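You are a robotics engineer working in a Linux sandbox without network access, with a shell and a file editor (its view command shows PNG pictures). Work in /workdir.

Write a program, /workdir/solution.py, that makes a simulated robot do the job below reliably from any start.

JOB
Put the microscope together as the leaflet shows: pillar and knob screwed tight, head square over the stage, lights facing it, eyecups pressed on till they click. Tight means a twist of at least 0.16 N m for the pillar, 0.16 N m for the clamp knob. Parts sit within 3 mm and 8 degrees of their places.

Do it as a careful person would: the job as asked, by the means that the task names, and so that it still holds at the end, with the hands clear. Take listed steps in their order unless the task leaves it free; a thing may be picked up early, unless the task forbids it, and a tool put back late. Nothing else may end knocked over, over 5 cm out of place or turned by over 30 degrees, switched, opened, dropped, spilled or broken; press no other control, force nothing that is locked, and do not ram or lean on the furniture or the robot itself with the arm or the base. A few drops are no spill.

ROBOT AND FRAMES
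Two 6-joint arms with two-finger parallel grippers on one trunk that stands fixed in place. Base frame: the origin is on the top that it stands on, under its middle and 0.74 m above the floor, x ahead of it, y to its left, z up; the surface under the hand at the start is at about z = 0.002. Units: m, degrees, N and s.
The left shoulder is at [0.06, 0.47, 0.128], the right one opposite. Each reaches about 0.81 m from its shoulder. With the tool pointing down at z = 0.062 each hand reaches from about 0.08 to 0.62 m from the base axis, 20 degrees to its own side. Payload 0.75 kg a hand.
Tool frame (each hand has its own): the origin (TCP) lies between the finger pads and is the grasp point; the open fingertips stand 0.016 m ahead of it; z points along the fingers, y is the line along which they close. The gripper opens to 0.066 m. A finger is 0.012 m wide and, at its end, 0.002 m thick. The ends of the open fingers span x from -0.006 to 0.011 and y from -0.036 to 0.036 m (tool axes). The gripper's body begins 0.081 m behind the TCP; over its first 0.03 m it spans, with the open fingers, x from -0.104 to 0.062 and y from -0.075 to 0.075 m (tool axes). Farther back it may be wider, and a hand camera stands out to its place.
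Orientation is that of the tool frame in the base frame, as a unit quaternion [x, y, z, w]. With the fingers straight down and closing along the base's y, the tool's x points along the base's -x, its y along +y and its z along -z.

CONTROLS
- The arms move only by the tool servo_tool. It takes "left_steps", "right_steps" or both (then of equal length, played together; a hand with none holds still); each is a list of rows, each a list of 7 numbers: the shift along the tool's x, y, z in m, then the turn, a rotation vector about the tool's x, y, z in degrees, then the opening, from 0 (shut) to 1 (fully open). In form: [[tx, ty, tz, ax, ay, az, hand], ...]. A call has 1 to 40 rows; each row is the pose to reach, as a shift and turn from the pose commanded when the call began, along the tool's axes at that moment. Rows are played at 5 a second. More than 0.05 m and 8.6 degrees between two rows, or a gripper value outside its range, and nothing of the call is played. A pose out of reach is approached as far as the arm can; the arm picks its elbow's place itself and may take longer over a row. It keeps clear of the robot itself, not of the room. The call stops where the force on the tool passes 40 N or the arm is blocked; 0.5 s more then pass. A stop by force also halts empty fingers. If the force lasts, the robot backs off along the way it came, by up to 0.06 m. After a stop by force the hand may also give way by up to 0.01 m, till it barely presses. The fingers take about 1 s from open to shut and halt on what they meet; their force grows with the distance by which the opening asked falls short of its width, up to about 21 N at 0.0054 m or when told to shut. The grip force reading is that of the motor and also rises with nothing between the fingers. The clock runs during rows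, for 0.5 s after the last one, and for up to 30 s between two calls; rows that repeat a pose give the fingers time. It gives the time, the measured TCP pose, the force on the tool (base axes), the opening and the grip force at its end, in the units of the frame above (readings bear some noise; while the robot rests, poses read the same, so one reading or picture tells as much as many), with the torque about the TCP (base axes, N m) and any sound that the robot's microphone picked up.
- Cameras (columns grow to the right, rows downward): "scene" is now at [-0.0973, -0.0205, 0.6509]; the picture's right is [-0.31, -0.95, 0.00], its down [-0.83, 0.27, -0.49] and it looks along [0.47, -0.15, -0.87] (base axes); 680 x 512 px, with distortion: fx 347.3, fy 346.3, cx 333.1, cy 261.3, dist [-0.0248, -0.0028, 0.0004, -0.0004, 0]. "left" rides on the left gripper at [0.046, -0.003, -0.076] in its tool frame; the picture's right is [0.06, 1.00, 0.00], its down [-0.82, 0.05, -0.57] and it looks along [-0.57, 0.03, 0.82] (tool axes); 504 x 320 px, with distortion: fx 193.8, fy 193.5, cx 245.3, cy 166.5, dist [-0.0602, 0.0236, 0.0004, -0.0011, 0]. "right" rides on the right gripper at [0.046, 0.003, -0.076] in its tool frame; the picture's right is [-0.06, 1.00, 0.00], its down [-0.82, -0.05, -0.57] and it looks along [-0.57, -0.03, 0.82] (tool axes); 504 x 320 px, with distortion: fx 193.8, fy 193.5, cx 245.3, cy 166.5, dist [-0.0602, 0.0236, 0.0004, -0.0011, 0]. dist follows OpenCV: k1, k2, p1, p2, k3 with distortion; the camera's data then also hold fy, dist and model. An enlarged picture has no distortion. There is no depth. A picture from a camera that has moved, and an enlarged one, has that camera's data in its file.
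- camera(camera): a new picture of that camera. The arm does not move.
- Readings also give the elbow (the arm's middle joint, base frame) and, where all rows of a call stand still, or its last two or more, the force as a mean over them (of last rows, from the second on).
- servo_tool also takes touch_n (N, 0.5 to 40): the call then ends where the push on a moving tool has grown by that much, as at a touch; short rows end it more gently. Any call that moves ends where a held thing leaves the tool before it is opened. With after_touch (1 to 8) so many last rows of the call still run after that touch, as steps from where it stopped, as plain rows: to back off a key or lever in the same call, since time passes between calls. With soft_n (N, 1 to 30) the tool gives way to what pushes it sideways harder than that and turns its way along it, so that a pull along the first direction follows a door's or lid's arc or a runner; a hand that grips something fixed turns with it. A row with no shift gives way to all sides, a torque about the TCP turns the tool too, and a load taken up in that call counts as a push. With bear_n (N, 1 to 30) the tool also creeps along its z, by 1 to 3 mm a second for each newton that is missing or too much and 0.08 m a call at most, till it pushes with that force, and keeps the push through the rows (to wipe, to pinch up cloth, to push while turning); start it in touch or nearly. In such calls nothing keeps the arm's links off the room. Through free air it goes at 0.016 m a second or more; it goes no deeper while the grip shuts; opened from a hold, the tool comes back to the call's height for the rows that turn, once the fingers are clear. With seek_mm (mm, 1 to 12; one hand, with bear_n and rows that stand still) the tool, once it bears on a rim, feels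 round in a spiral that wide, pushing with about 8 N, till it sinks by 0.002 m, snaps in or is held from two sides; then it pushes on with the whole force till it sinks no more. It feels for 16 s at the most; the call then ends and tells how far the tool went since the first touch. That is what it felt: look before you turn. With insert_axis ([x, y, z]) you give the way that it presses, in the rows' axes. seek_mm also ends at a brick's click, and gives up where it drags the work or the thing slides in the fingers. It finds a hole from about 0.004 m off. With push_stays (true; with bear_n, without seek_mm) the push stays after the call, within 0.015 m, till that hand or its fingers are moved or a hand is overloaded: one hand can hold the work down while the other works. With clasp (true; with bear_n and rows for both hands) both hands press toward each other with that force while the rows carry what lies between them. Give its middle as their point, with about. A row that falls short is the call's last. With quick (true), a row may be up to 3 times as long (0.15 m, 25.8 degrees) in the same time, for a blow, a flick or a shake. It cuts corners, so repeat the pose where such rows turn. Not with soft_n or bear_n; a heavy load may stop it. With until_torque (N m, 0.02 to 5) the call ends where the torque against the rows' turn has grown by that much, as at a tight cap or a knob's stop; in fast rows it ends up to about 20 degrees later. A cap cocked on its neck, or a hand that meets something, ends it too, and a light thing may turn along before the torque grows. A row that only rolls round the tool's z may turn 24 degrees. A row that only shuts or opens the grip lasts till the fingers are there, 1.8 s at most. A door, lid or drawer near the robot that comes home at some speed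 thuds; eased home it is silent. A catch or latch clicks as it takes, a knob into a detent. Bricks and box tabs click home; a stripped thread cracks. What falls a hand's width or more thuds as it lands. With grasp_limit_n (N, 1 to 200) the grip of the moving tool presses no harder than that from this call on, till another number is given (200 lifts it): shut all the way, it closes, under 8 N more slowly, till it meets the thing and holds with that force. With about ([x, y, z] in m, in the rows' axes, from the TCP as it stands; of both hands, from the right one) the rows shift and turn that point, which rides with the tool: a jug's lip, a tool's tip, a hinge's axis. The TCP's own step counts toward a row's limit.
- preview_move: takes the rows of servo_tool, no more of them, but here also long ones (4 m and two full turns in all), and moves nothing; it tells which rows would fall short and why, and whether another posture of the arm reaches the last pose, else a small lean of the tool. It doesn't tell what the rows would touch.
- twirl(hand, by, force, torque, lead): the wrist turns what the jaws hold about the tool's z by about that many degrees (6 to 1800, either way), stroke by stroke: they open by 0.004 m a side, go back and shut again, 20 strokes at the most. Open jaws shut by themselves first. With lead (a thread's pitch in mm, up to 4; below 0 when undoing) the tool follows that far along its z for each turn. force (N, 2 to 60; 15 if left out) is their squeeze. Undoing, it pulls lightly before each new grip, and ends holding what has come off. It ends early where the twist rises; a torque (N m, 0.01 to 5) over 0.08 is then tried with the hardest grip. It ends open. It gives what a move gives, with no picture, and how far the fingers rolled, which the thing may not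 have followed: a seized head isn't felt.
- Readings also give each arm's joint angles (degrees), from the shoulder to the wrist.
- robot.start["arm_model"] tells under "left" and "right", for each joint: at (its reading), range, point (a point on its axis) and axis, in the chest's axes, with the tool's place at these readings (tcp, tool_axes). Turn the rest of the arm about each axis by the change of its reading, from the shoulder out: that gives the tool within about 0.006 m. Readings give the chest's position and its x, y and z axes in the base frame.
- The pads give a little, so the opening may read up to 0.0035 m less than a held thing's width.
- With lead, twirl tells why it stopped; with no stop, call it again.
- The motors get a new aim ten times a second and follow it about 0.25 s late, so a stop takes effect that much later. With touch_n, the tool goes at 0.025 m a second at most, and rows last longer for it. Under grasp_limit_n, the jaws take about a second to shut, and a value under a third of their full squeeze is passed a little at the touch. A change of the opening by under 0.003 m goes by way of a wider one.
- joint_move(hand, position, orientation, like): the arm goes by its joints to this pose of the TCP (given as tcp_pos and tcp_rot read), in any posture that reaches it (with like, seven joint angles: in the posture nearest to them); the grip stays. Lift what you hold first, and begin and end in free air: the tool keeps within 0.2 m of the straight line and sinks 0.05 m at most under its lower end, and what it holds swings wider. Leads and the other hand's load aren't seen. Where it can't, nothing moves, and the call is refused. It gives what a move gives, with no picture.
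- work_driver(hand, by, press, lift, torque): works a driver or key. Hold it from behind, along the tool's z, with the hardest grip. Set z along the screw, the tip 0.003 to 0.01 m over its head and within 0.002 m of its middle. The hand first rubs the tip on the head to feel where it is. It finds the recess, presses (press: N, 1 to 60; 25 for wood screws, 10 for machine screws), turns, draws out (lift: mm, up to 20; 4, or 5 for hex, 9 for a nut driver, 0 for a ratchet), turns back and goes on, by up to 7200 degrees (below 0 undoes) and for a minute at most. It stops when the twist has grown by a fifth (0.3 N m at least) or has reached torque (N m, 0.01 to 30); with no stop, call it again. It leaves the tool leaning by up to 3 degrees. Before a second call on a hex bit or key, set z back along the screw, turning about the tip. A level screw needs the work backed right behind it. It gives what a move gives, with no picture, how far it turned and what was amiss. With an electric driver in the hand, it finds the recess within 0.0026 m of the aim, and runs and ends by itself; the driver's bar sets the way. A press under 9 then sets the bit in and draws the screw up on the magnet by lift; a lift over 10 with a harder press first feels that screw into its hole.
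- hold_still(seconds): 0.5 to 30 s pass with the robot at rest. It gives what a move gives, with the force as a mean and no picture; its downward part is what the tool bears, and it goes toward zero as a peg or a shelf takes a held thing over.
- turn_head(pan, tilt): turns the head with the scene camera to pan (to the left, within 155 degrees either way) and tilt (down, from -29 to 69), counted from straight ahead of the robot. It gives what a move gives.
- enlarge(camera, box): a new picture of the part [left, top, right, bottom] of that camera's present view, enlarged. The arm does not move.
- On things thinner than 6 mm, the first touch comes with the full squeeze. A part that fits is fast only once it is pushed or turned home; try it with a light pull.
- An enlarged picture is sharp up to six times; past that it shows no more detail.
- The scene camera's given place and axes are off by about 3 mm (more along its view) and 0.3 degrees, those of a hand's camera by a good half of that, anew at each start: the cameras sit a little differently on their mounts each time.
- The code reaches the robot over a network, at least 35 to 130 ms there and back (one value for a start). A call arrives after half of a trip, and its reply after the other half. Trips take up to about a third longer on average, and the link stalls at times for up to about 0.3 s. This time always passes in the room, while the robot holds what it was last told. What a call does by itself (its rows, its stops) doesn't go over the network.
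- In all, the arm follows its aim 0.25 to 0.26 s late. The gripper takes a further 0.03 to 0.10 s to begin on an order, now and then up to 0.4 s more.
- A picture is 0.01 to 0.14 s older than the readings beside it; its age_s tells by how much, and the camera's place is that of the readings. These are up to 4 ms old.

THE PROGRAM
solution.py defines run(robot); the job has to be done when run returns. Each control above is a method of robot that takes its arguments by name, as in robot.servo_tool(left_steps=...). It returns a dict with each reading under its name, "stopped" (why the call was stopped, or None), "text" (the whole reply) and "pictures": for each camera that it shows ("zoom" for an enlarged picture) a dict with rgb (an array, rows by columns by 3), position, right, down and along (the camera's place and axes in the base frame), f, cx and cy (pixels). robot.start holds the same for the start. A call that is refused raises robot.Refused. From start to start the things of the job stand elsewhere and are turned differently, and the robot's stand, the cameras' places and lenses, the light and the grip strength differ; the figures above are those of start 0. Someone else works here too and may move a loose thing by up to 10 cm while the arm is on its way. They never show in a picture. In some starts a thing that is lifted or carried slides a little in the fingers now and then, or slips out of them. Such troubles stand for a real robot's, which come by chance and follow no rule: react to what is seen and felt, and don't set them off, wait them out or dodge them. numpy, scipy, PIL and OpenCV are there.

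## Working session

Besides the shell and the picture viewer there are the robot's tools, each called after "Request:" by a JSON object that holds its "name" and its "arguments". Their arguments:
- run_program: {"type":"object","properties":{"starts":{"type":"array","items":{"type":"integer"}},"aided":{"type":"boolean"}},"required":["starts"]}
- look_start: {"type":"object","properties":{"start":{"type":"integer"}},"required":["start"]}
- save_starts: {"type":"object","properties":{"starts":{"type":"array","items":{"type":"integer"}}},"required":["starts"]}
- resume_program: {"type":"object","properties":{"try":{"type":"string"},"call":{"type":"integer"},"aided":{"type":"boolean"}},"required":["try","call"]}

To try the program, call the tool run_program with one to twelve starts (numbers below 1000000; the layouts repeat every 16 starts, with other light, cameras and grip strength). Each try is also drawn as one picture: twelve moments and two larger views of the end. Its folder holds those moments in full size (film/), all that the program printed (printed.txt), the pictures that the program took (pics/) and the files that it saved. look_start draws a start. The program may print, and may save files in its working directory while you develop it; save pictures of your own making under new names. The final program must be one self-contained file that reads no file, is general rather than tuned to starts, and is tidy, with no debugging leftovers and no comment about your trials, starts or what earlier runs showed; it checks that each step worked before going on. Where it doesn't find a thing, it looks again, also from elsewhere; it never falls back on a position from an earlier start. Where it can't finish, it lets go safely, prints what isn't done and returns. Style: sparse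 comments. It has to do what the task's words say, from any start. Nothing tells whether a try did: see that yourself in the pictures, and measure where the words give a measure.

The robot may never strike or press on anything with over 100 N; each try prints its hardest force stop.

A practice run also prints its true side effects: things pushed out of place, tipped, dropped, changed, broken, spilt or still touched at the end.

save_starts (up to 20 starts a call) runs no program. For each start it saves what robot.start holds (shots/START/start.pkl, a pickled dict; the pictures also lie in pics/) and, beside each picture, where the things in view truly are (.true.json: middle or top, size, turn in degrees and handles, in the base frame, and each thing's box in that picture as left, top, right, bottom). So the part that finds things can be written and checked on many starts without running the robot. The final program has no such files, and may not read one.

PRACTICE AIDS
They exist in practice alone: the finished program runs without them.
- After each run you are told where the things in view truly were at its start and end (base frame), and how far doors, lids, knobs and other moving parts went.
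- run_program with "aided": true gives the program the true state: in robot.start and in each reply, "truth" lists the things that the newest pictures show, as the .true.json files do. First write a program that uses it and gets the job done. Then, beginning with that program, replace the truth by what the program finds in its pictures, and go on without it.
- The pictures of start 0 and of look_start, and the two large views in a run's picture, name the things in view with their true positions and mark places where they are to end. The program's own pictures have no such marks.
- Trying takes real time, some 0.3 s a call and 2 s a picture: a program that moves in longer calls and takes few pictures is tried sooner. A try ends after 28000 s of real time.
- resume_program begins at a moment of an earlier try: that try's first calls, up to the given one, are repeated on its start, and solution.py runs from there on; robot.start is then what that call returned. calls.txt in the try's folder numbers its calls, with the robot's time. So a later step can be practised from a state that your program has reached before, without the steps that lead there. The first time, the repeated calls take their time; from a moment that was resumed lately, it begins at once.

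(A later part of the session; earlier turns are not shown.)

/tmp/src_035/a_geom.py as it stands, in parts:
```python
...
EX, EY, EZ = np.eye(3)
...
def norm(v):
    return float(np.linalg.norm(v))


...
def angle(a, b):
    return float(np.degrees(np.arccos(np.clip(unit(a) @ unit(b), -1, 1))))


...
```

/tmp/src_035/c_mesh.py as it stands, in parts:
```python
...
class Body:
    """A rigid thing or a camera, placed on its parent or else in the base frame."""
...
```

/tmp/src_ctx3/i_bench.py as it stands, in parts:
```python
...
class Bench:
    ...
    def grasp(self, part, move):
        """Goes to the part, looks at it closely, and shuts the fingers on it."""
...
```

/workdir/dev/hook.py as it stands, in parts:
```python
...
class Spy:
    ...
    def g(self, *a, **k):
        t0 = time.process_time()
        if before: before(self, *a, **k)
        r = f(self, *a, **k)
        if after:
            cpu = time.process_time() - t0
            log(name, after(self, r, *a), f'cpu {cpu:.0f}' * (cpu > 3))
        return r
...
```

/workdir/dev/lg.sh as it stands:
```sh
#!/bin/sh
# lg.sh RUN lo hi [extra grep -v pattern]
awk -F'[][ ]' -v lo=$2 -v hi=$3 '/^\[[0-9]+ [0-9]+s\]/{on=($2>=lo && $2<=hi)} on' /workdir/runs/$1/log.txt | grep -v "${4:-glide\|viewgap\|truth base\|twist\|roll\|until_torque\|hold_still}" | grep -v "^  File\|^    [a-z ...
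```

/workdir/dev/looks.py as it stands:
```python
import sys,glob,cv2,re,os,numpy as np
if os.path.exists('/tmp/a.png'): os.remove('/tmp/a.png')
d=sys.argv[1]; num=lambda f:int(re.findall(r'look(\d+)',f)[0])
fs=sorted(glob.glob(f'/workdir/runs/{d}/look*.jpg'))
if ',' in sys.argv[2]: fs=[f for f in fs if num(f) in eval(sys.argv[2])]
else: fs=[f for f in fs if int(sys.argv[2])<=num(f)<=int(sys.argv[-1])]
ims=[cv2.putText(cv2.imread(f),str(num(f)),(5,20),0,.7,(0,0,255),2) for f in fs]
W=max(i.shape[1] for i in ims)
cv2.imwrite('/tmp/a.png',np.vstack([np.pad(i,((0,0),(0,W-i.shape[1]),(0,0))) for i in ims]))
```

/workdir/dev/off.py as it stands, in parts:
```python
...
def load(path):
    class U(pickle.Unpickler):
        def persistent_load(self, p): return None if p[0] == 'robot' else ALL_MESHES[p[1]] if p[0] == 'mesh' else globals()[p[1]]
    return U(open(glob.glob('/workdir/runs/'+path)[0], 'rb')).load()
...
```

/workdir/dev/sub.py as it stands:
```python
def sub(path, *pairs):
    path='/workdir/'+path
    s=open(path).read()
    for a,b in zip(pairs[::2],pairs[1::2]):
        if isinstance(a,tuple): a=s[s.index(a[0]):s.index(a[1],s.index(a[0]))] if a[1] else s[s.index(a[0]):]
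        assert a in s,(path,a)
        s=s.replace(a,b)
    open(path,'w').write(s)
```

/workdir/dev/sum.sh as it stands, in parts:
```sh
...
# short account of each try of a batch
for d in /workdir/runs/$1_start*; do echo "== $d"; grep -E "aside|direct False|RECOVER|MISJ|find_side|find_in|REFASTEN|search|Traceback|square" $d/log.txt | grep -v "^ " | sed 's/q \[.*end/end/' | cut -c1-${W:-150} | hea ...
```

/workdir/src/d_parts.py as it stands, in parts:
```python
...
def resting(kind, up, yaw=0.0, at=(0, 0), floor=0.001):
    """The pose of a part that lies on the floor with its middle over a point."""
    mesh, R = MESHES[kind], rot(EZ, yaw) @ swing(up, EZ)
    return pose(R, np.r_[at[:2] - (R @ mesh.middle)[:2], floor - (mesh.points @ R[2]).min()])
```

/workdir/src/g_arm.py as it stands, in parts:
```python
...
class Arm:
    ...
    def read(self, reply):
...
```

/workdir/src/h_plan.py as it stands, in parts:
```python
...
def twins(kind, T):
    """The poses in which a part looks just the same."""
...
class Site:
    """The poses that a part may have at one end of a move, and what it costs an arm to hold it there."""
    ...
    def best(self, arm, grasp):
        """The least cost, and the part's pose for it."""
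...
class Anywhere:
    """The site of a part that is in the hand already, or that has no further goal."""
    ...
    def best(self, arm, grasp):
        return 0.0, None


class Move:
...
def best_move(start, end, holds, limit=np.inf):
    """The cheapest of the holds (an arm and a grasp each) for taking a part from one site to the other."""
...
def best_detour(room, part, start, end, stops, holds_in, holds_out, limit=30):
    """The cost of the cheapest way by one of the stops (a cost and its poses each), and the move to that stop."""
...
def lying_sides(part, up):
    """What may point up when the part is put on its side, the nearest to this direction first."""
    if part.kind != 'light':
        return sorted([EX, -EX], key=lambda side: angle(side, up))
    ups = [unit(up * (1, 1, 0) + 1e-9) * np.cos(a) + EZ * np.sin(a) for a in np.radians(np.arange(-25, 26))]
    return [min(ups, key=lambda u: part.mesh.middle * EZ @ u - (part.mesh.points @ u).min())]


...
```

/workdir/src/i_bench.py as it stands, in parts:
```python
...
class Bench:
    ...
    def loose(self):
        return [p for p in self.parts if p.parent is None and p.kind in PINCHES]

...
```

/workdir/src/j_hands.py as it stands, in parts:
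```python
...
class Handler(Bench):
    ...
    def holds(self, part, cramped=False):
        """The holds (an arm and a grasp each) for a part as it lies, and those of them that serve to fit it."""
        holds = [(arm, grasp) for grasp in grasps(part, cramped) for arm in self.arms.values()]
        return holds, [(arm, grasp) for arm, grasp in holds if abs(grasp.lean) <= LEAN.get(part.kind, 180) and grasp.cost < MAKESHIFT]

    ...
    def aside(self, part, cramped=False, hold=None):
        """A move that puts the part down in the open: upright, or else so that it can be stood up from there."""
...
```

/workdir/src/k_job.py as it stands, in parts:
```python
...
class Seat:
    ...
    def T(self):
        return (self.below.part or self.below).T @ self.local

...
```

```bash
cd /workdir; for s in 036_start117 036_start122 032_start53 031_start42; do echo "== $s"; grep -E "INJECT|aside|plan light|RECOVER|MISJ|find_lie|find_side|fasten|Traceback|DRAG|ESCAPE|STEP pillar" runs/$s/log.txt | grep -v "^ " | sed 's/q \[.*end/end/' | cut -c1-150 | head -22; done
```

```text
== 036_start117
[55 78s] fasten ('plate', array([-0.4,  0.3, -2.4]), array([1., 0.]), []) 
[59 84s] plan light at [230.9 -72.5  19.7] cost inf direct True none 
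[63 89s] plan light at [328.2 -94.4  13. ] cost 1.93 direct True right lean -22.5 depth 7.0 open 32 end [ 198.3 -262.2   24. ] 
[79 109s] INJECT drop light [ 287.2 -156.6   78.7] lowest 53
[81 113s] RECOVER Trouble('injected drop') carry:2482 < hover:1836 < insert:2107 < fill:2240 < assemble:2290
[98 125s] aside light at [230.9 -72.5  19.7] up [-0.04, 1.0, -0.01] none 
[102 148s] plan light at [ 277.6 -111.9    8.3] cost 4.88 direct True right lean -52.5 depth 4.5 open 32 end [ 219.4 -156.1   24. ] cpu 16
[151 222s] fasten ('light', array([ 0.1, -0.8, -0.1]), array([ 2.2, -0.2]), []) cpu 5
[151 222s] plan light at [230.9 -72.5  19.7] cost inf direct True none cpu 3
[151 222s] aside light at [230.9 -72.5  19.7] up [-0.04, 1.0, -0.01] none cpu 3
[151 222s] aside light at [230.9 -72.5  19.7] up [-0.04, 1.0, -0.01] none cpu 17
[151 222s] RECOVER Trouble('there is no place to turn the light') choose:2202 < fill:2228 < assemble:2290
[166 260s] plan light at [230.9 -72.5  19.7] cost inf direct True none 
[166 260s] aside light at [230.9 -72.5  19.7] up [-0.04, 1.0, -0.01] none cpu 3
[166 260s] aside light at [230.9 -72.5  19.7] up [-0.04, 1.0, -0.01] none cpu 15
[166 260s] RECOVER Trouble('there is no place to turn the light') choose:2202 < fill:2228 < assemble:2290
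[180 290s] plan light at [230.9 -72.5  19.7] cost inf direct True none cpu 3
[180 290s] aside light at [230.9 -72.5  19.7] up [-0.04, 1.0, -0.01] none cpu 4
[180 290s] aside light at [230.9 -72.5  19.7] up [-0.04, 1.0, -0.01] none cpu 12
[180 290s] RECOVER Trouble('there is no place to turn the light') choose:2202 < fill:2228 < assemble:2290
[194 319s] plan light at [230.9 -72.5  19.7] cost inf direct True none cpu 4
[194 319s] aside light at [230.9 -72.5  19.7] up [-0.04, 1.0, -0.01] none 
== 036_start122
[33 59s] INJECT drop plate [124.3  16.8  35.6] lowest 31
[35 62s] RECOVER Trouble('injected drop') carry:2482 < hover:1836 < insert:2107 < fill:2240 < assemble:2290
[85 116s] fasten ('plate', array([-0.1, -0.5, -2.1]), array([0.6, 0. ]), []) 
[89 119s] plan light at [475.2   0.5   7.8] cost 2.54 direct True right lean 45.0 depth 7.0 open 32 end [ 302.7 -143.7   23.9] cpu 5
[126 166s] fasten ('light', array([-0.1, -0.2, -0. ]), array([0.2, 2.2]), []) cpu 4
[130 173s] plan light at [ 251.2 -108.9   15.6] cost inf direct True none cpu 9
[130 173s] aside light at [ 251.2 -108.9   15.6] up [0.78, -0.62, -0.02] none cpu 6
[130 173s] aside pillar at [ 175.4 -144.6   74.9] up [-0.0, -0.0, 1.0] right lean 7.5 depth 13.0 open 46 end [ 100. -220.    2.] up [-0.0, 0.0, 1.0] c
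[157 238s] plan light at [ 251.2 -108.9   15.6] cost inf direct True none cpu 15
[157 238s] aside light at [ 251.2 -108.9   15.6] up [0.78, -0.62, -0.02] none cpu 8
[157 238s] aside eyecup at [249.2  21.7  10.4] up [0.0, 0.01, 1.0] right lean 7.5 depth 8.0 open 54 end [ 160. -300.    2.] up [-0.0, 0.0, 1.0] 
[185 297s] plan light at [ 251.2 -108.9   15.6] cost inf direct True none cpu 9
[185 297s] aside light at [ 251.2 -108.9   15.6] up [0.78, -0.62, -0.02] none cpu 6
[185 297s] aside light at [ 251.2 -108.9   15.6] up [0.78, -0.62, -0.02] none cpu 9
[185 297s] RECOVER Trouble('there is no place to turn the light') choose:2202 < fill:2228 < assemble:2290
[200 334s] plan light at [ 251.2 -108.9   15.6] cost inf direct True none cpu 13
[200 334s] aside light at [ 251.2 -108.9   15.6] up [0.78, -0.62, -0.02] none cpu 5
[200 334s] aside light at [ 251.2 -108.9   15.6] up [0.78, -0.62, -0.02] none cpu 9
[200 334s] RECOVER Trouble('there is no place to turn the light') choose:2202 < fill:2228 < assemble:2290
[214 370s] plan light at [ 251.2 -108.9   15.6] cost inf direct True none cpu 14
[214 370s] aside light at [ 251.2 -108.9   15.6] up [0.78, -0.62, -0.02] none cpu 8
[214 370s] aside light at [ 251.2 -108.9   15.6] up [0.78, -0.62, -0.02] none cpu 8
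== 032_start53
[22 51s] RECOVER Lost('the plate is not where it was') 
[75 108s] fasten ('plate', array([ 0.1,  0.4, -2.1]), array([1.3, 0. ]), []) 
[79 112s] plan light at [230.3 -68.9  19.2] cost inf direct True none 
[83 117s] plan light at [327.6 -90.2  13. ] cost 1.95 direct True right lean -22.5 depth 7.0 open 32 end [ 198.5 -258.9   24. ] 
[115 156s] fasten ('light', array([ 0.3, -0.2, -0.4]), array([ 0.5, -0.1]), []) cpu 3
[115 156s] plan light at [230.3 -68.9  19.2] cost inf direct True none 
[115 156s] aside light at [230.3 -68.9  19.2] none 
[115 156s] aside light at [230.3 -68.9  19.2] left lean -90 depth 2.5 open 26 end [405.8  68.3   9.8] cpu 8
[149 213s] plan light at [441.3  62.5  10.5] cost 5.94 direct False left lean -90.0 depth 4.5 open 32 end [429.9  73.7   9.8] cpu 8
[176 248s] plan light at [439.5  41.9   7.8] cost 3.33 direct True right lean -52.5 depth 4.5 open 32 end [ 218.6 -152.3   24.1] cpu 7
[212 305s] fasten ('light', array([-0.2, -0.2, -0.1]), array([0.3, 1.3]), []) 
[212 305s] ==== STEP pillar
[294 424s] fasten ('pillar', array([ 0. ,  0.2, -0.3]), array([0.2, 0. ]), []) 
[333 473s] fasten ('bracket', array([0.1, 1. , 0.5]), array([0.6, 0.1]), [('bracket', array([0.1, 1. , 0.5]), 0.1)]) 
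[451 650s] fasten ('knob', array([0.1, 0. , 0.2]), array([0., 0.]), [('bracket', array([0.1, 1. , 0.5]), 0.1)]) 
[502 710s] fasten ('head', array([-0.3, -0.2,  1. ]), array([0.2, 0. ]), [('bracket', array([0.1, 0.7, 0.2]), -0.0), ('head', array([-0.2,  0.6,  1.2]
[535 748s] fasten ('eyepiece', array([ 0.1,  0.3, -0.3]), array([0.4, 0. ]), [('bracket', array([-0.1,  0.8,  0.1]), -0.1), ('head', array([-0.2,  0.4
[568 787s] fasten ('eyepiece', array([-0.5,  0.3, -0.2]), array([0.9, 0. ]), [('bracket', array([ 0.4,  0.8, -0.1]), 0.3), ('head', array([0.2, 0.8, 0
[602 826s] fasten ('eyecup', array([-0.1,  0. ,  0. ]), array([0.1, 0. ]), [('bracket', array([ 1.1,  0.6, -0.3]), 0.7), ('head', array([0.9, 1.4, 0.8
[637 867s] fasten ('eyecup', array([-0.1, -0.1,  0.1]), array([0.1, 0. ]), [('bracket', array([ 0.8,  0.3, -0.3]), 0.5), ('head', array([0.5, 0.8, 0.9
== 031_start42
[56 85s] fasten ('plate', array([-0.2, -0.4, -2.3]), array([0.5, 0. ]), []) 
[60 91s] plan light at [488.6   8.    8.3] cost 2.54 direct True right lean 45.0 depth 7.0 open 32 end [ 317.4 -137.9   23.8] cpu 5
[95 128s] fasten ('light', array([ 0.2, -0. , -0.4]), array([0.2, 0.8]), []) 
[99 133s] plan light at [ 265.8 -103.2   15.7] cost inf direct True none cpu 8
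[99 133s] aside light at [ 265.8 -103.2   15.7] right lean -82.5 depth 2.5 open 32 end [ 116.2 -234.1   17.2] cpu 10
[131 183s] plan light at [ 131.4 -266.3    8. ] cost 4.21 direct True right lean 52.5 depth 2.5 open 32 end [ 317.6 -245.9   23.8] cpu 6
[178 239s] fasten ('light', array([ 0.4, -0.1, -0.7]), array([0.3, 1.4]), []) 
[178 239s] ==== STEP pillar
[251 349s] fasten ('pillar', array([-0.2, -0.2, -0.1]), array([0., 0.]), []) 
[292 404s] fasten ('bracket', array([ 0.5,  0.9, -1.1]), array([1.3, 0.1]), [('bracket', array([ 0.5,  0.9, -1.1]), 0.1)]) 
[300 424s] RECOVER Lost('the knob is not where it was') 
[401 570s] fasten ('knob', array([0.2, 0. , 0.4]), array([0.2, 0. ]), [('bracket', array([ 0.5,  0.9, -1.1]), 0.1)]) 
[447 625s] fasten ('head', array([-0.8,  0.5,  1.5]), array([ 0.4, -0.1]), [('bracket', array([ 0.3,  0.4, -0.8]), -0.2), ('head', array([-0.5,  1.1, 
[482 666s] fasten ('eyepiece', array([ 0.3, -0.6,  0. ]), array([0.8, 0. ]), [('bracket', array([ 0.9,  0.4, -0.7]), 0.2), ('head', array([0.3, 0.8, 0
[520 709s] fasten ('eyepiece', array([ 0.4, -0.2, -0.1]), array([0.4, 0. ]), [('bracket', array([ 0.9,  0.3, -0.5]), 0.2), ('head', array([0.8, 0.7, 0
[556 750s] fasten ('eyecup', array([ 0. , -0.1,  0. ]), array([0.1, 0. ]), [('bracket', array([ 1.3,  0.5, -0.5]), 0.5), ('head', array([1.2, 0.7, 0.6
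[626 839s] fasten ('eyecup', array([ 0.1, -0.1,  0. ]), array([0., 0.]), [('bracket', array([ 0.4,  0.5, -0.2]), 0.1), ('head', array([0.4, 0.4, 0.8])
```

```bash
cd /workdir; cat dev/t_plan.py; sed -n '/def aside/,/def resting_on/p' /tmp/src_033/j_hands.py; cat > /tmp/t5.py <<'E'
exec(open('/workdir/dev/off.py').read())
for path in '036_start117/recover_151.pkl','036_start122/recover_185.pkl':
    b=load(path); part=[p for p in b.loose() if p.kind=='light'][0]
    room=b.room(part); start=Site(room,part,[part.T]); holds,last=b.holds(part,True)
    ok=[(a.side,g.point[2],g.lean,g.depth,round(g.opening*1000),round(g.cost+start.best(a,g)[0],1),round(angle(-EZ,(part.T@g.tool)[:3,2]))) for a,g in holds if start.best(a,g)[0]<np.inf]
    print(path,part.middle*1000,part.T[2,:3],len(ok),sorted(ok,key=lambda o:o[5])[:12])
    for side in lying_sides(part,part.T[2,:3])+[part.T[2,:3]]:
        stops=b.stops(part,room,side,3); print(' side',side,len(stops))
        onward=b.holds(Body(part.mesh,resting(part.kind,side),kind=part.kind),True)[0]
        on=[(a,g) for a,g in onward if a.side=='right' and abs(g.lean)<50]
        t=time.time(); print('  ',len(onward),len(on),best_detour(room,part,start,Anywhere(),stops,holds,on)[0],best_detour(room,part,start,Anywhere(),stops,holds,holds)[0],time.time()-t)
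E
python /tmp/t5.py
```

```text
exec(open('/workdir/dev/off.py').read())
for n in eval(sys.argv[1]):
    b=offline(n); out=[]; t0=time.time()
    for k in range(19):
        b.take_stock()
        for s in b.seats: s.locked=bool(s.part)
        op=[seats for seats in b.steps if not all(s.fast for s in seats)]
        if not op: break
        t1=time.time(); seats=[s for s in op[0] if not s.part]
        try: p,m,d=b.choose(seats)
        except Trouble as e: out.append(f'FAIL {e} {time.time()-t1:.0f}s'); break
        if not d or m.cost>2.5: out.append(f"{p.kind}({p.middle[0]:.2f},{p.middle[1]:.2f}) {m.cost:.1f}{m.arm.side[0]}{m.grasp.lean:.0f}"+(f'[z{m.grasp.point[2]:.0f} o{(m.grasp.opening-m.grasp.width)*1000:.0f}]' if p.kind=='light' else '')+('' if d else f'>({m.end[0,3]:.2f},{m.end[1,3]:.2f})')+f' {time.time()-t1:.0f}s;')
        p.T=raised(m.end,-2*MM*d); b.latest=p
        if p.kind=='light' and not d and p.T[2,2]>.9: p.T=raised(p.T,-2*MM); out[-1]+='PERCH'
        elif p.kind=='light' and not d:
            u=p.T[2,:3]
            if u[0]>-0.9:
                T=p.T@pose(rot(EZ,heading(u)-90*np.sign(u[1]))); p.T=resting('light',vec(-.07,np.sign(u[1]),.02),0,p.middle,TABLE); p.T=turned(p.T,EZ,heading(T[:3,2])-heading(p.T[:3,2]),p.middle)
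    print(n,f'{k} moves {time.time()-t0:.0f}s',' '.join(out),flush=True)
    def aside(self, part, cramped=False, hold=None):
        """A move that puts the part down in the open, upright if that can be done."""
        room = self.room(part)
        holds, last = self.holds(part, cramped)
        start = Anywhere() if hold else Site(room, part, twins(part.kind, part.T))
        last = [(arm, grasp) for arm, grasp in last if arm.side == 'right']
        sides = [None] * (part.kind != 'light') + [part.side if hold else lying_up(part)] * (part.kind in ROUND + ('light',))
        for side in sides if hold or best_move(start, Anywhere(), holds).arm else []:
            stops = [(cost, poses) for cost, poses in self.stops(part, room, side, 3) if hold or norm(poses[0][:2, 3] - part.T[:2, 3]) > 0.07]
            move = best_detour(room, part, start, Anywhere(), stops, [hold] if hold else holds, last if side is None else holds)[1]
            if move.arm:
                return move
        return Move()

    def resting_on(self, part):
036_start117/recover_151.pkl [230.92 -72.46  19.74] [-0.04  1.   -0.01] 20 [('left', np.float64(4.0), np.int64(-105), 2.5, 26, np.float64(5.0), 15), ('right', np.float64(4.0), np.int64(-105), 2.5, 26, np.float64(5.1), 15), ('left', np.float64(4.0), np.int64(-90), 2.5, 26, np.float64(5.2), 0), ('right', np.float64(4.0), np.int64(-90), 2.5, 26, np.float64(5.3), 0), ('right', np.float64(4.0), np.int64(-105), 4.5, 26, np.float64(5.6), 15), ('left', np.float64(4.0), np.int64(-105), 4.5, 26, np.float64(5.6), 15), ('left', np.float64(4.0), np.int64(-105), 2.5, 18, np.float64(5.6), 15), ('right', np.float64(4.0), np.int64(-90), 2.5, 18, np.float64(5.6), 0), ('left', np.float64(4.0), np.int64(-90), 2.5, 18, np.float64(5.6), 0), ('right', np.float64(4.0),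 np.int64(-105), 2.5, 18, np.float64(5.7), 15), ('right', np.float64(45.0), np.int64(120), 2.5, 22, np.float64(5.8), 30), ('right', np.float64(45.0), np.int64(120), 2.5, 15, np.float64(5.8), 30)]
 side [-0.04  1.    0.  ] 432
   880 60 inf 6.8671859345253585 7.996719837188721
 side [-0.04  1.   -0.01] 432
   880 60 inf 6.867915932291538 8.112159729003906
036_start122/recover_185.pkl [ 251.16 -108.86   15.59] [ 0.78 -0.62 -0.02] 124 [('right', np.float64(23.0), np.int64(-105), 4.5, 32, np.float64(1.2), 14), ('left', np.float64(23.0), np.int64(-105), 4.5, 32, np.float64(1.2), 14), ('right', np.float64(23.0), np.int64(105), 4.5, 32, np.float64(1.2), 14), ('left', np.float64(23.0), np.int64(105), 4.5, 32, np.float64(1.4), 14), ('right', np.float64(27.0), np.int64(-105), 4.5, 32, np.float64(1.4), 14), ('right', np.float64(27.0), np.int64(105), 4.5, 32, np.float64(1.4), 14), ('right', np.float64(23.0), np.int64(-105), 2.5, 32, np.float64(1.5), 14), ('left', np.float64(23.0), np.int64(-105), 2.5, 32, np.float64(1.5), 14), ('right', np.float64(23.0), np.int64(105), 2.5, 32, np.float64(1.5), 14), ('right', np.float64(19.0), np.int64(-105), 4.5, 32, np.float64(1.5), 14), ('left', np.float64(19.0), np.int64(-105), 4.5, 32, np.float64(1.5), 14), ('right', np.float64(19.0), np.int64(105), 4.5, 32, np.float64(1.5), 14)]
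 side [ 0.76 -0.61 -0.22] 192
   904 86 inf 3.2894226337479395 6.337920665740967
 side [ 0.78 -0.62 -0.02] 192
   904 86 inf 3.8091291697591316 6.530306816101074
```

```bash
cd /workdir; cat > /tmp/t5.py <<'E'
exec(open('/workdir/dev/off.py').read())
for path in '036_start117/recover_151.pkl','036_start122/recover_185.pkl':
    b=load(path); part=[p for p in b.loose() if p.kind=='light'][0]
    room=b.room(part); start=Site(room,part,[part.T]); holds,last=b.holds(part,True)
    side=lying_sides(part,part.T[2,:3])[0]
    stops=b.stops(part,room,side,3)
    onward=b.holds(Body(part.mesh,resting(part.kind,side),kind=part.kind),True)[0]
    on=[(a,g) for a,g in onward if a.side=='right' and abs(g.lean)<50]
    print(sorted({(int(g.point[2]),int(g.lean),g.depth) for a,g in on}))
    on2=[(a,g) for a,g in onward if abs(g.lean)<=60 and g.cost<3]
    n=[0,0,0]
    for c,P in stops[:120]:
        S=Site(room,part,P); m=best_move(S,Anywhere(),on); m2=best_move(S,Anywhere(),on2); f=best_move(start,S,holds)
        n[0]+=bool(m.arm); n[1]+=bool(m2.arm); n[2]+=bool(f.arm)
    print(n)
E
python /tmp/t5.py
```

```text
[(19, -45, 2.5), (19, -45, 4.5), (19, -45, 7.0), (19, 45, 2.5), (19, 45, 4.5), (19, 45, 7.0), (23, -45, 2.5), (23, -45, 4.5), (23, -45, 7.0), (23, 45, 2.5), (23, 45, 4.5), (23, 45, 7.0), (27, -45, 2.5), (27, -45, 4.5), (27, -45, 7.0), (27, 45, 2.5)]
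[0, 90, 103]
[(19, -45, 2.5), (19, -45, 4.5), (19, -45, 7.0), (19, -30, 2.5), (19, -30, 4.5), (19, -30, 7.0), (19, -15, 4.5), (19, 30, 2.5), (19, 30, 4.5), (19, 30, 7.0), (19, 45, 2.5), (19, 45, 4.5), (19, 45, 7.0), (23, -45, 2.5), (23, -45, 4.5), (23, -45, 7.0), (23, -30, 2.5), (23, -30, 4.5), (23, -30, 7.0), (23, -15, 2.5), (23, 30, 2.5), (23, 30, 4.5), (23, 30, 7.0), (23, 45, 2.5), (23, 45, 4.5), (23, 45, 7.0), (27, -45, 2.5), (27, -45, 4.5), (27, -45, 7.0), (27, -30, 2.5), (27, -30, 4.5), (27, -30, 7.0), (27, 30, 2.5), (27, 30, 4.5), (27, 30, 7.0), (27, 45, 2.5), (27, 45, 4.5), (27, 45, 7.0), (45, -45, 2.5), (45, -30, 2.5), (45, -30, 4.5), (45, 45, 2.5), (45, 45, 4.5)]
[0, 54, 119]
```

```bash
cd /workdir; cat > /tmp/e4.py <<'E'
exec(open('/workdir/dev/sub.py').read())
sub('src/j_hands.py', ("    def aside(self", "    def resting_on"), '''    def aside(self, part, cramped=False, hold=None):
        """A move that puts the part down in the open: upright, or so that it can be stood up from there, or else as it is."""
        room, (holds, last) = self.room(part), self.holds(part, cramped)
        start, up = Site(room, part, twins(part.kind, part.T)), part.T[2, :3]
        if hold:
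            start, up, holds = Anywhere(), -hold[1].tool[:3, 2], [hold]
        elif not best_move(start, Anywhere(), holds).arm:
            return Move()
        sides = lying_sides(part, up) if part.kind == 'light' else [None] + lying_sides(part, up) * int(up[2] < 0.9)
        for side in sides + [up] * int(part.kind != 'light' or up[2] < 0.9):
            stops = [(cost, poses) for cost, poses in self.stops(part, room, side, 3) if hold or norm(poses[0][:2, 3] - part.T[:2, 3]) > 0.07]
            onward = last if side is None else self.holds(Body(part.mesh, resting(part.kind, side), kind=part.kind), True)[0]
            onward = [(arm, grasp) for arm, grasp in onward if arm.side == 'right' and abs(grasp.lean) <= 60]
            move = best_detour(room, part, start, Anywhere(), stops, holds, holds if side is up else onward)[1]
            if move.arm:
                return move
        return Move()

''')
E
python /tmp/e4.py; for s in 120 123 119 121; do echo "== $s"; grep -E "INJECT|aside|direct False|RECOVER|MISJ|find_lie|find_slip|REFASTEN|Traceback|DRAG|ESCAPE" runs/036_start$s/log.txt | grep -v "^ " | sed 's/q \[.*end/end/' | cut -c1-170 | head -22; done; W=200 dev/lg.sh 036_start120 25 75
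```

```text
== 120
[57 84s] RECOVER Trouble('the plate does not sit right') fasten:2142 < fill:2242 < assemble:2290
[76 100s] aside plate at [ 331.5 -167.1   23.5] up [0.05, -0.04, 1.0] none 
[76 100s] DRAG [ 331.5 -167.1   23.5]
[76 100s] RECOVER Lost('the plate cannot be taken') drag:1907 < fill:2233 < assemble:2290
[95 129s] plan light at [ 482.6 -139.4    7.9] cost 4.81 direct False right lean -60.0 depth 7.0 open 32 end [  69.5 -157.4    7. ] cpu 14
[152 217s] RECOVER Trouble('the left arm was stopped: stopped in row 9 (left hand): the held thing left the tool; the commanded pose is now the measured one') follow:998 
[175 267s] plan light at [  15.9 -149.9   17.3] cost 10.33 direct False right lean -105.0 depth 4.5 open 32 end [ 288.9 -425.9   17.2] cpu 20
[243 403s] aside pillar at [232.3 125.3  17.1] up [1.0, -0.03, 0.0] left lean -52.5 depth 13.0 open 46 end [ 100. -240.    2.] up [0.0, -0.0, 1.0] 
[257 426s] INJECT drop pillar [237.8  -6.5 110. ] lowest 75
[259 430s] RECOVER Trouble('injected drop') carry:2482 < hover:1836 < set_down:1882 < fill:2239 < assemble:2290
[281 456s] plan light at [164.2 110.7   9.1] cost 6.16 direct False left lean 90.0 depth 7.0 open 32 end [ 130.4 -102.4    7. ] cpu 15
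[378 612s] plan pillar at [293.3 121.7  15.5] cost 5.66 direct False left lean 45.0 depth 10.0 open 46 end [120.  40.   2.] cpu 4
[532 833s] plan knob at [444.4  17.5  12.6] cost 2.71 direct False left lean -15.0 depth 10.0 open 49 end [260.  60.   2.] cpu 4
[790 1227s] INJECT drop eyecup [ 448.7 -180.5   74.5] lowest 65
[792 1231s] RECOVER Trouble('injected drop') carry:2482 < hover:1836 < insert:2107 < fill:2240 < assemble:2290
[810 1244s] plan eyecup at [441.4 126.7  10.4] cost 2.91 direct False left lean 0.0 depth 8.0 open 54 end [340.  60.   2.] cpu 8
[859 1314s] RECOVER Lost('the bracket is not where it was') look:1704 < look:2382 < hover:1842 < insert:2107 < fill:2240 < assemble:2290
[876 1331s] aside eyecup at [ 265.4 -556.   290.2] up [-0.25, 0.0, 0.97] right lean -15.0 depth 8.0 open 54  -> [ -2.4  10.5 119.1  18.5  41.2 -59.4] end [ 440. -440.    
[936 1416s] aside eyecup at [ 423.4 -222.2   10.8] up [-0.01, 0.0, -1.0] none 
[936 1416s] aside eyecup at [ 423.4 -222.2   10.8] up [-0.01, 0.0, -1.0] right lean 135 depth 5.0 open 50 end [ 384.7 -451.9   21. ] up [1.0, 0.0, 0.0] cpu 6
[966 1468s] plan eyecup at [ 376.1 -457.2   16.3] cost 4.98 direct False right lean 37.5 depth 8.0 open 54 end [ 120. -280.    2.] 
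[969 1479s] RECOVER Refused('row 1 steps farther than a row can; nothing moved') _answer:53 < call:67 < call:2339 < servo:931 < follow:996 < carry:1482 < carry:2483 < app
== 123
[22 47s] aside light at [151.   22.6   9. ] up [-0.02, 1.0, -0.01] none 
[53 83s] plan light at [151.   22.6   9. ] cost 6.16 direct False right lean -90.0 depth 4.5 open 32 end [ 406.  -411.    10.4] cpu 11
[97 150s] RECOVER Trouble('the light has slipped') follow:1000 < glide:1034 < glide:2440 < lift:1829 < fill:2236 < assemble:2290
[159 254s] plan light at [457.4 112.7   7.9] cost 5.07 direct False left lean -52.5 depth 7.0 open 32 end [121.9  50.1   7. ] cpu 18
[225 368s] plan pillar at [272.7  61.7  74.9] cost 2.29 direct False right lean -15.0 depth 13.0 open 46 end [ 460. -320.    2.] cpu 13
[377 587s] plan knob at [341.4  45.7  12.6] cost 2.50 direct False left lean -7.5 depth 10.0 open 49 end [240.  60.   2.] cpu 3
[516 802s] INJECT drop head [ 217.3 -311.9  204.1] lowest 151
[518 805s] RECOVER Trouble('injected drop') carry:2482 < hover:1836 < insert:2107 < fill:2240 < assemble:2290
[539 850s] RECOVER Lost('the eyepiece is not where it was') watch:1572 < approach:1802 < pick:1816 < fill:2234 < assemble:2290
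[617 954s] INJECT drop eyepiece [ 486.2 -125.7   65.5] lowest 46
[619 958s] RECOVER Trouble('injected drop') carry:2482 < hover:1836 < insert:2107 < fill:2240 < assemble:2290
[684 1054s]   find_lie turned eyepiece 31 up [0.98, -0.18, -0.1] lowest 15.8
[684 1054s] RECOVER Lost('the eyepiece is not where it was') look:1704 < look:2382 < inspect:1671 < size_up:2157 < choose:2183 < fill:2228 < assemble:2290
[712 1106s] aside eyepiece at [ 457.2 -226.    13.5] up [0.99, -0.16, -0.03] right lean 60.0 depth 6.0 open 45 end [ 420.  -460.4   16.7] up [1.0, 0.0, 0.0] cpu 17
[739 1168s] plan eyepiece at [ 423.  -479.7   14.9] cost 6.14 direct False right lean 45.0 depth 6.0 open 45 end [ 320. -440.    2.] 
[825 1286s]   find_slip eyecup False [0. 0. 0.] [0. 0. 0.]
[837 1314s] plan eyecup at [468.1 -24.   10.4] cost 3.69 direct False left lean -30.0 depth 8.0 open 54 end [ 100. -180.    2.] cpu 3
== 119
[23 47s] aside light at [310.2  99.3  12.6] up [0.36, 0.93, -0.0] none 
[70 108s] plan light at [244.  191.3   9.7] cost 7.10 direct False left lean 112.5 depth 4.5 open 32 end [154.4 -92.3  10. ] cpu 11
[157 231s] plan light at [310.2  99.3  12.6] cost 8.56 direct False left lean -52.5 depth 4.5 open 32 end [ 310.5 -140.1   24.2] cpu 19
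[165 266s]   find_lie turned light 24 up [-0.05, 1.0, -0.0] lowest 2.7
[165 266s] MISJUDGED
[165 266s] plan light at [309.6 100.4   9.8] cost 8.65 direct False left lean -52.5 depth 4.5 open 32 end [ 310.5 -140.1   24.2] cpu 17
[467 731s] RECOVER Trouble('the right arm was stopped: stopped in row 9 (right hand): the held thing left the tool; the commanded pose is now the measured one') follow:99
[604 927s] plan eyecup at [465.9  -0.7  10.4] cost 3.18 direct False left lean -22.5 depth 8.0 open 54 end [160. -60.   2.] cpu 4
[612 946s] RECOVER Lost('the eyecup is not where it was') look:1704 < look:2382 < approach:1805 < pick:1816 < fill:2234 < assemble:2290
[629 961s] plan eyecup at [394.6 109.8  10.3] cost 2.23 direct False left lean 7.5 depth 8.0 open 54 end [260.  60.   2.] 
[645 989s] INJECT drop eyecup [355.2  90.3  35.6] lowest 25
[647 992s] RECOVER Trouble('injected drop') carry:2482 < hover:1836 < set_down:1882 < fill:2239 < assemble:2290
[695 1043s]   find_slip eyecup False [0. 0. 0.] [0. 0. 0.]
[695 1043s] RECOVER Lost('the base is not where it was') look:1704 < look:2382 < hover:1842 < insert:2107 < fill:2240 < assemble:2290
[712 1070s] aside eyecup at [ 268.8 -560.5  292.8] up [-0.24, 0.0, 0.97] right lean -15.0 depth 8.0 open 54  -> [  5.2   5.3 127.6  17.8  36.7 -52.2] end [ 400. -400.    
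[765 1147s] plan eyecup at [464.5  53.1  11.2] cost 2.63 direct False left lean -7.5 depth 8.0 open 54 end [320.  60.   2.] cpu 9
[825 1233s]   find_slip eyecup False [0. 0. 0.] [0. 0. 0.]
[829 1252s]   find_slip eyecup False [0. 0. 0.] [0. 0. 0.]
== 121
[54 79s] plan light at [504.8 -13.5   8.4] cost 6.52 direct False right lean 105.0 depth 4.5 open 32 end [ 134.4 -152.3   10. ] cpu 14
[58 101s] RECOVER Lost('the light is not where it was') watch:1572 < approach:1802 < pick:1816 < fill:2234 < assemble:2290
[124 210s] plan light at [501.  -79.3   8.2] cost 6.08 direct False right lean -105.0 depth 4.5 open 32 end [ 154.5 -172.8    9.6] cpu 26
[186 323s] plan pillar at [462.6  49.2  75. ] cost 2.89 direct False left lean -15.0 depth 13.0 open 46 end [160.  40.   2.] cpu 7
[240 407s]   find_slip pillar True [-0.  -0.4 15. ] [0.3 0.8 0. ]
[339 549s] INJECT drop bracket [ 356.1 -224.   209.4] lowest 187
[341 553s] RECOVER Trouble('injected drop') carry:2482 < hover:1836 < insert:2107 < fill:2240 < assemble:2290
[364 602s] RECOVER Lost('the bracket is not where it was') look:1704 < look:2382 < inspect:1671 < size_up:2157 < choose:2183 < fill:2228 < assemble:2290
[385 650s] RECOVER Lost('the bracket is not where it was') look:1704 < look:2382 < inspect:1671 < size_up:2157 < choose:2183 < fill:2228 < assemble:2290
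[431 836s] aside bracket at [ 281.5 -263.5   35.7] up [0.94, -0.35, -0.01] none cpu 4
[431 836s] aside head at [ 177.5 -338.7   52. ] up [0.01, 0.0, 1.0] right lean 15 depth 6.5 open 66 end [ 420. -440.    2.] up [0.0, 0.0, 1.0] cpu 4
[444 870s] INJECT drop head [ 419.2 -439.8   85. ] lowest 33
[446 873s] RECOVER Trouble('injected drop') carry:2482 < hover:1836 < set_down:1882 < fill:2239 < assemble:2290
[464 884s] aside bracket at [ 281.5 -263.5   35.7] up [0.94, -0.35, -0.01] none 
[464 884s] aside bracket at [ 281.5 -263.5   35.7] up [0.94, -0.35, -0.01] none cpu 4
[464 884s] aside eyecup at [ 340.2 -311.    10.4] up [0.0, -0.0, 1.0] right lean 15 depth 8.0 open 54 end [ 100. -240.    2.] up [-0.0, 0.0, 1.0] cpu 5
[493 947s] aside bracket at [ 281.5 -263.5   35.7] up [0.94, -0.35, -0.01] none 
[493 947s] aside bracket at [ 281.5 -263.5   35.7] up [0.94, -0.35, -0.01] none cpu 3
[493 947s] aside eyepiece at [ 268.6 -382.7   15.9] up [1.0, -0.08, 0.02] none 
[493 947s] aside head at [ 333.7 -417.7   48.5] up [1.0, 0.0, 0.01] right lean 45 depth 6.5 open 66 end [ 120. -120.    2.] up [0.0, 0.0, 1.0] cpu 3
[521 995s] aside bracket at [ 281.5 -263.5   35.7] up [0.94, -0.35, -0.01] none 
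[521 995s] aside bracket at [ 281.5 -263.5   35.7] up [0.94, -0.35, -0.01] none cpu 4
[27 53s]   look r hand [-0.3 -0.3 -0.9] [ 0.   0.1 -0. ] | plate q=0.97 [ 0.1  0.  -0. ] [-0.   0.1  0. ]
[35 63s] pick plate width 58.6 of 59.6 
[42 70s]   look r hand [-0.6 -0.5  0.1] [-0.3 -0.2  0.1] | plate q=0.92 [ 0.  -0.2 -0.1] [-0.2  1.6 -0.1] | base q=0.71 [0.1 0.  0. ] [ 0.  -0.  -0.1]
[47 74s]   look r hand [-0.2 -0.6 -0. ] [-0. -0. -0.] | plate q=0.84 [ 0.1 -0.  -0.1] [-0.1  0.  -0.1] | base q=0.69 [-0. -0.  0.] [ 0. -0.  0.]
[47 74s]   before lower: in hand [-2.5 -0.2 18.2] [13.1 -0.3]
[51 80s]     > servo_tool {'bear_n': 5} F [-0.3, 0.22, 6.8] Tq [-0.23, -0.04, -0.01] w 0.0586 | 
[51 80s] lower 0.8 
[57 84s]   look r hand [-0.3  0.3  0.4] [-0.1 -0.1  0. ] | plate q=0.95 [-1.4 -1.4 -1. ] [-2.4  2.   1.1] | base q=0.79 [-0.  0.  0.] [ 0. -0.  0.]
[57 84s] RECOVER Trouble('the plate does not sit right') fasten:2142 < fill:2242 < assemble:2290
[72 93s] review missing [] 
[72 93s] ==== STEP plate
```

```bash
cd /workdir; W=190 dev/lg.sh 036_start123 90 99 "viewgap"; W=190 dev/lg.sh 036_start120 964 972 "viewgap"; echo; W=170 dev/lg.sh 036_start114 330 540 | grep -v "look r\|servo_tool" | head -40; python dev/looks.py 036_start119 695 2>&1 | tail -1; cp /tmp/a.png /tmp/a1.png;  python dev/looks.py 036_start120 859 | tail -1; python - <<'E'
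import cv2,numpy as np
a,b=cv2.imread('/tmp/a1.png'),cv2.imread('/tmp/a.png'); w=max(a.shape[1],b.shape[1]); p=lambda i:np.pad(i,((0,0),(0,w-i.shape[1]),(0,0)))
cv2.imwrite('/tmp/a.png',np.vstack([p(a),p(b)]))
E
```

```text
[91 141s]   look r hand [-0.4 -0.3 -0.4] [-0.1  0.1  0. ] | light q=0.91 [0.1 0.1 0.1] [ 0.1  0.1 -0.1]
[92 143s]       glide [3.1 0.5 2.6] [ 0.2 -0.3  0.2] -> [-1.8 -0.1 -3.7] [-0.2  0.3  0.1] F [-5.3 -1.  -0.7]
[93 144s]       glide [-1.8 -0.1 -3.7] [-0.2  0.3  0.1] -> [-0.3  0.5 -0.3] [0.2 0.1 0.1] F [1.2 0.  2.1]
[94 145s]       glide [-6.7  4.  -9.8] [0.2 0.1 0.1] -> [ 0.6 -0.3 -0.1] [ 0.1 -0.4  0.1] F [ 5.7 -0.1 -1.8]
[95 147s]       glide [-2.6  1.5 -4.8] [ 0.1 -0.4  0.1] -> [0.1 0.2 1.3] [-0.  -0.2 -0. ] F [ 7.1 -0.2 -1.6]
[96 148s] pick light width 14.7 of 15.6 
[97 150s] RECOVER Trouble('the light has slipped') follow:1000 < glide:1034 < glide:2440 < lift:1829 < fill:2236 < assemble:2290
[98 151s]     > hold_still {'seconds': 0.5} F [-0.18, -0.2, -3.18] Tq [0.0, -0.08, 0.03] w 0.0 | 
[99 152s]     > servo_tool {} F [-1.3, 0.5, -0.2] Tq [0.03, -0.05, 0.0] w 0.0 | stopped in row 1 (right hand): the held thing left the tool; the commanded pose is now the measured one
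[966 1468s]   look r hand [ 0.3 -0.5 -0.6] [-0.1  0.1  0. ] | eyecup q=0.74 [-2.6  3.7 -5.8] [-17.3 -16.4   0.5]
[966 1468s] set_down None cpu 4
[966 1468s] ==== STEP eyecup
[966 1468s] plan eyecup at [ 376.1 -457.2   16.3] cost 4.98 direct False right lean 37.5 depth 8.0 open 54 q [ -27.6    8.1  139.3   66.3   52.3 -137.1] -> [ 39.9   0.4 144.1  35.5  63.3  32
[969 1479s] REFUSED servo_tool row 1 steps farther than a row can; nothing moved
[969 1479s] RECOVER Refused('row 1 steps farther than a row can; nothing moved') _answer:53 < call:67 < call:2339 < servo:931 < follow:996 < carry:1482 < carry:2483 < approach:1801 < pick:18
[970 1480s]     > hold_still {'seconds': 0.5} F [3.45, -1.92, 0.14] Tq [-0.03, 0.1, 0.04] w 0.0541 | 

[334 485s] lower 3.7 
[337 493s] catches False 
[346 508s]   find_slip pillar True [ 1.5  0.6 18.5] [-0.6  2.1  0.1]
[367 542s] review missing [] cpu 8
[367 542s] ==== REFASTEN pillar
[378 564s] pick pillar width 29.3 of 30.0 cpu 4
[400 602s] tighten from 1044.2318779533086 
[426 622s] tighten (False, np.float64(1147.8949040455968), [0.11, 0.1, 0.07, 0.12], '') 
[450 645s] review missing [] 
[450 645s] ==== REFASTEN pillar
[462 666s] pick pillar width 29.3 of 30.0 cpu 6
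[491 708s] review missing [] 
[491 708s] ==== REFASTEN pillar
[503 724s] pick pillar width 29.4 of 30.0 cpu 4
[514 749s] tighten from 1685.78310484449 
[528 760s] tighten (True, np.float64(1685.78310484449), [0.11, 0.1, 0.07, 0.12, 0.16], '') 
[529 761s] screw True 
[535 765s] fasten ('pillar', array([-0.1, -0.1, -0.4]), array([0., 0.]), []) 
[535 765s] ==== STEP bracket
[535 765s] plan bracket at [ 298.3 -466.6   23.1] cost 1.17 direct True right lean -7.5 depth 10.0 open 48 q [  4.9 -19.1 150.4  -2.5  43.3  29.6] -> [  45.8    6.8   95.
```

View /tmp/a.png

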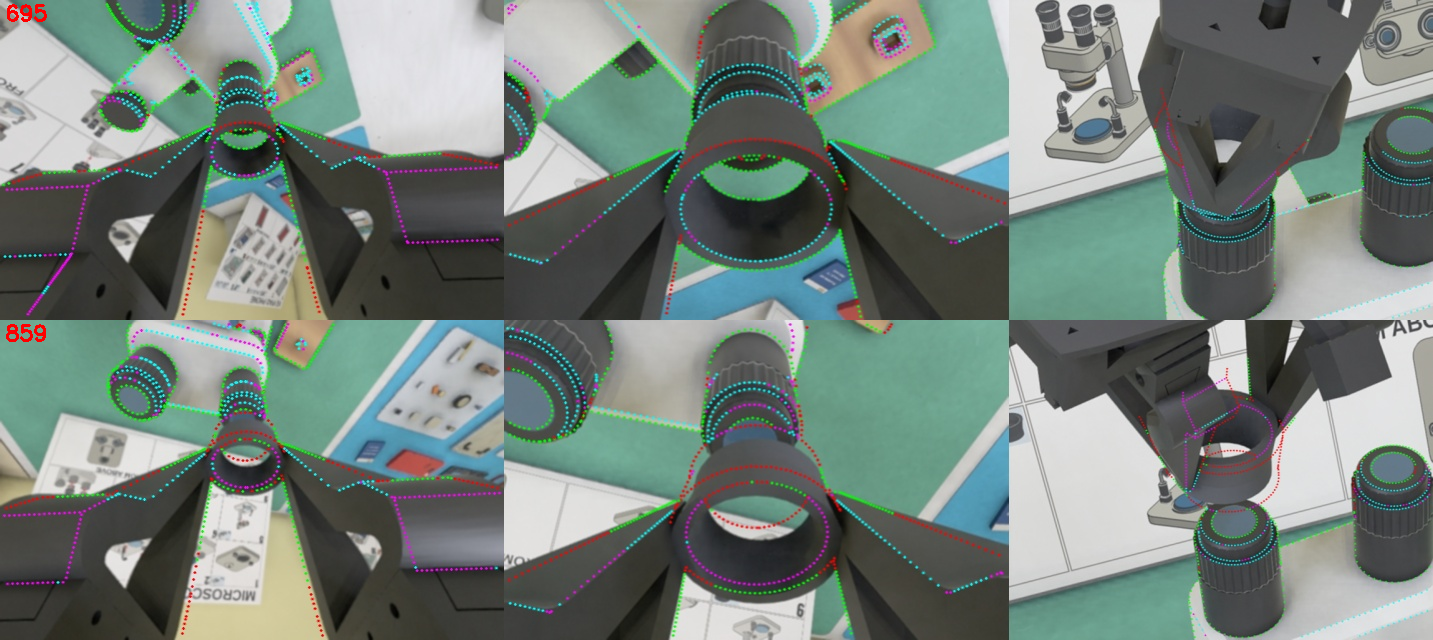

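```bash
cd /workdir; W=190 dev/lg.sh 036_start114 305 349 "viewgap" | tail -32; for f in runs/03[26]_start*/log.txt; do grep -h "find_slip pillar True\|catches False" $f | sed "s|^|${f:5:12} |" | cut -c1-100; done
```

```text
[308 454s]       glide [-2.6 -0.4  5.6] [ 0.4 -0.2  0.3] -> [-2.3  0.5  1.8] [ 0.7 -0.2  0.3] F [2.5 5.7 0.1]
[310 454s]   look r hand [-0.2 -0.9  2.6] [ 0.5 -0.4 -0. ] | pillar q=0.93 [ 0.2  0.1 -0.2] [0.1 0.1 0. ]
[311 457s]       glide [ -1.8   1.7 -75. ] [0.2 0.3 0.3] -> [ 2.7 -1.1 -2.4] [-0.5 -0.4 -0.4] F [0.3 1.2 2.6]
[312 458s]       glide [ 2.7 -1.1 -2.4] [-0.5 -0.4 -0.4] -> [-2.1  0.1 -0.7] [-0.1  0.3  0.1] F [-2.3 -7.8 -0.9]
[314 458s]   look r hand [ 0.  -0.4 -0.7] [-0. -0.  0.] | pillar q=0.92 [ 0.1  0.  -0.1] [ 0. -0.  0.]
[315 460s]       glide [ -2.2   0.5 -12. ] [-0.1  0.3  0.1] -> [ 0.9 -1.  -0.4] [-0.   0.1  0.1] F [0.4 1.  2. ]
[316 461s]       glide [ 0.9 -1.  -1.4] [-0.   0.1  0.1] -> [ 0.4 -0.5  1.9] [-0.1 -0.   0.1] F [1.1 4.8 0.8]
[317 462s]       glide [ 0.4 -0.4 -3.1] [-0.1 -0.   0.1] -> [0.4 1.1 0.7] [ 0.2 -0.  -0.3] F [1.1 2.9 1.3]
[318 464s] pick pillar width 29.5 of 30.0 
[319 465s]       glide [ 0.  0. 30.] [0. 0. 0.] -> [-0.6  1.   5.9] [ 0.7 -0.  -0.1] F [ 0.2  2.  -4.4]
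[324 471s]   look r hand [ 0.8  0.8 -0.2] [-0.2  0.3 -0.1] | pillar q=0.80 [-0.2  0.5 -0.5] [-0.6 -0.3 -0. ] | base q=0.75 [ 0.2 -0.1  0. ] [ 0.  -0.  -0.1]
[325 475s]       glide [ -0.9  -1.3 -12.8] [ 1.   0.1 -0.3] -> [-0.   0.2 -2.2] [ 0.2  0.2 -0.1] F [ 3.6  3.7 -1.9]
[328 475s]   look r hand [ 0.2 -0.1 -0.4] [0.1 0.  0. ] | pillar q=0.75 [-0.2 -0.   0.1] [ 0. -0.  0.] | base q=0.76 [0.1 0.1 0. ] [ 0.  -0.  -0.1]
[328 475s]   before lower: in hand [-2.2  0.5 84.8] [ 0.7 -0.6]
[329 479s]       glide [ 0.   0.3 -4.7] [ 0.2  0.1 -0.1] -> [-0.8  0.9  1. ] [-0.3  0.  -0.2] F [-0.6  1.2 -1.1]
[330 480s]       glide [-0.8  0.9 -0. ] [-0.3  0.  -0.2] -> [-1.4  0.1  0.1] [-0.  -0.2  0.3] F [-3.  -4.1 -3.5]
[331 481s]       glide [-1.4  0.1  0.1] [-0.  -0.2  0.3] -> [-0.1  0.5 -0.1] [0.1 0.1 0.2] F [ 5.   4.1 -1.6]
[332 482s]       glide [-0.1  0.5 -8.1] [0.1 0.1 0.2] -> [ 0.4 -0.1 -1.7] [-0.1  0.1 -0.1] F [ 0.2 -1.6  2.7]
[333 484s]       glide [ 0.4 -0.1 -4.2] [-0.1  0.1 -0.1] -> [-0.1  0.1 -0.2] [ 0. -0.  0.] F [0.6 0.8 5.1]
[334 485s]     > servo_tool {'bear_n': 3} F [0.9, 1.02, 2.43] Tq [-0.16, -0.13, 0.07] w 0.0295 | 
[334 485s] lower 3.7 
[335 491s]     > servo_tool {'until_torque': 0.1} F [0.6, 1.1, -0.4] Tq [-0.1, -0.24, 0.11] w 0.0295 | 
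[335 491s] roll False q5 159 T [ 318.5 -185.   110.4] tq 0.11 F [ 0.6  1.1 -0.4] w 29.5 
[336 492s]       glide [0. 0. 4.] [0. 0. 0.] -> [1.2 0.7 1.7] [ 0.3 -0.5  0.4] F [  0.    0.3 -16.6]
[337 493s] catches False 
[339 495s]       glide [ 0.   0.  17.1] [0. 0. 0.] -> [1.9 3.7 9.8] [ 1.4 -1.3  0.3] F [ -0.8   0.  -21.1]
[343 508s]       glide [ 5.3 -1.1  1. ] [ 0.1 -1.  -0.7] -> [ 1.5 -1.1  0.7] [-0.2 -0.1 -0.3] F [ -0.9   1.9 -20.7]
[346 508s]   find_slip pillar True [ 1.5  0.6 18.5] [-0.6  2.1  0.1]
[346 508s]   look r hand [ 0.8 -0.2  0.5] [-0.1  0.4 -0.1] | pillar q=0.80 [ 4.   1.8 19.5] [-1.1  3.6 -0.4] | base q=0.63 [ 2.4 -0.5  0. ] [-0. -0. -0.]
[347 523s] RECOVER Trouble('the pillar has slipped') follow:1000 < glide:1034 < glide:2440 < settle:1043 < hover:1840 < insert:2107 < fill:2240 < assemble:2290
[348 524s]     > hold_still {'seconds': 0.5} F [-6.64, -5.05, -17.42] Tq [-0.25, -0.15, -0.01] w 0.0194 | 
[349 525s]     > servo_tool {'bear_n': 2} F [-7.42, -5.63, 0.14] Tq [-0.5, 0.01, -0.01] w 0.0194 | 
036_start114 [288 415s]   find_slip pillar True [ 1.6 -0.3 12.7] [ 0.  -0.6 -0. ]
036_start114 [337 493s] catches False 
036_start114 [346 508s]   find_slip pillar True [ 1.5  0.6 18.5] [-0.6  2.1  0.1]
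036_start121 [240 407s]   find_slip pillar True [-0.  -0.4 15. ] [0.3 0.8 0. ]
```

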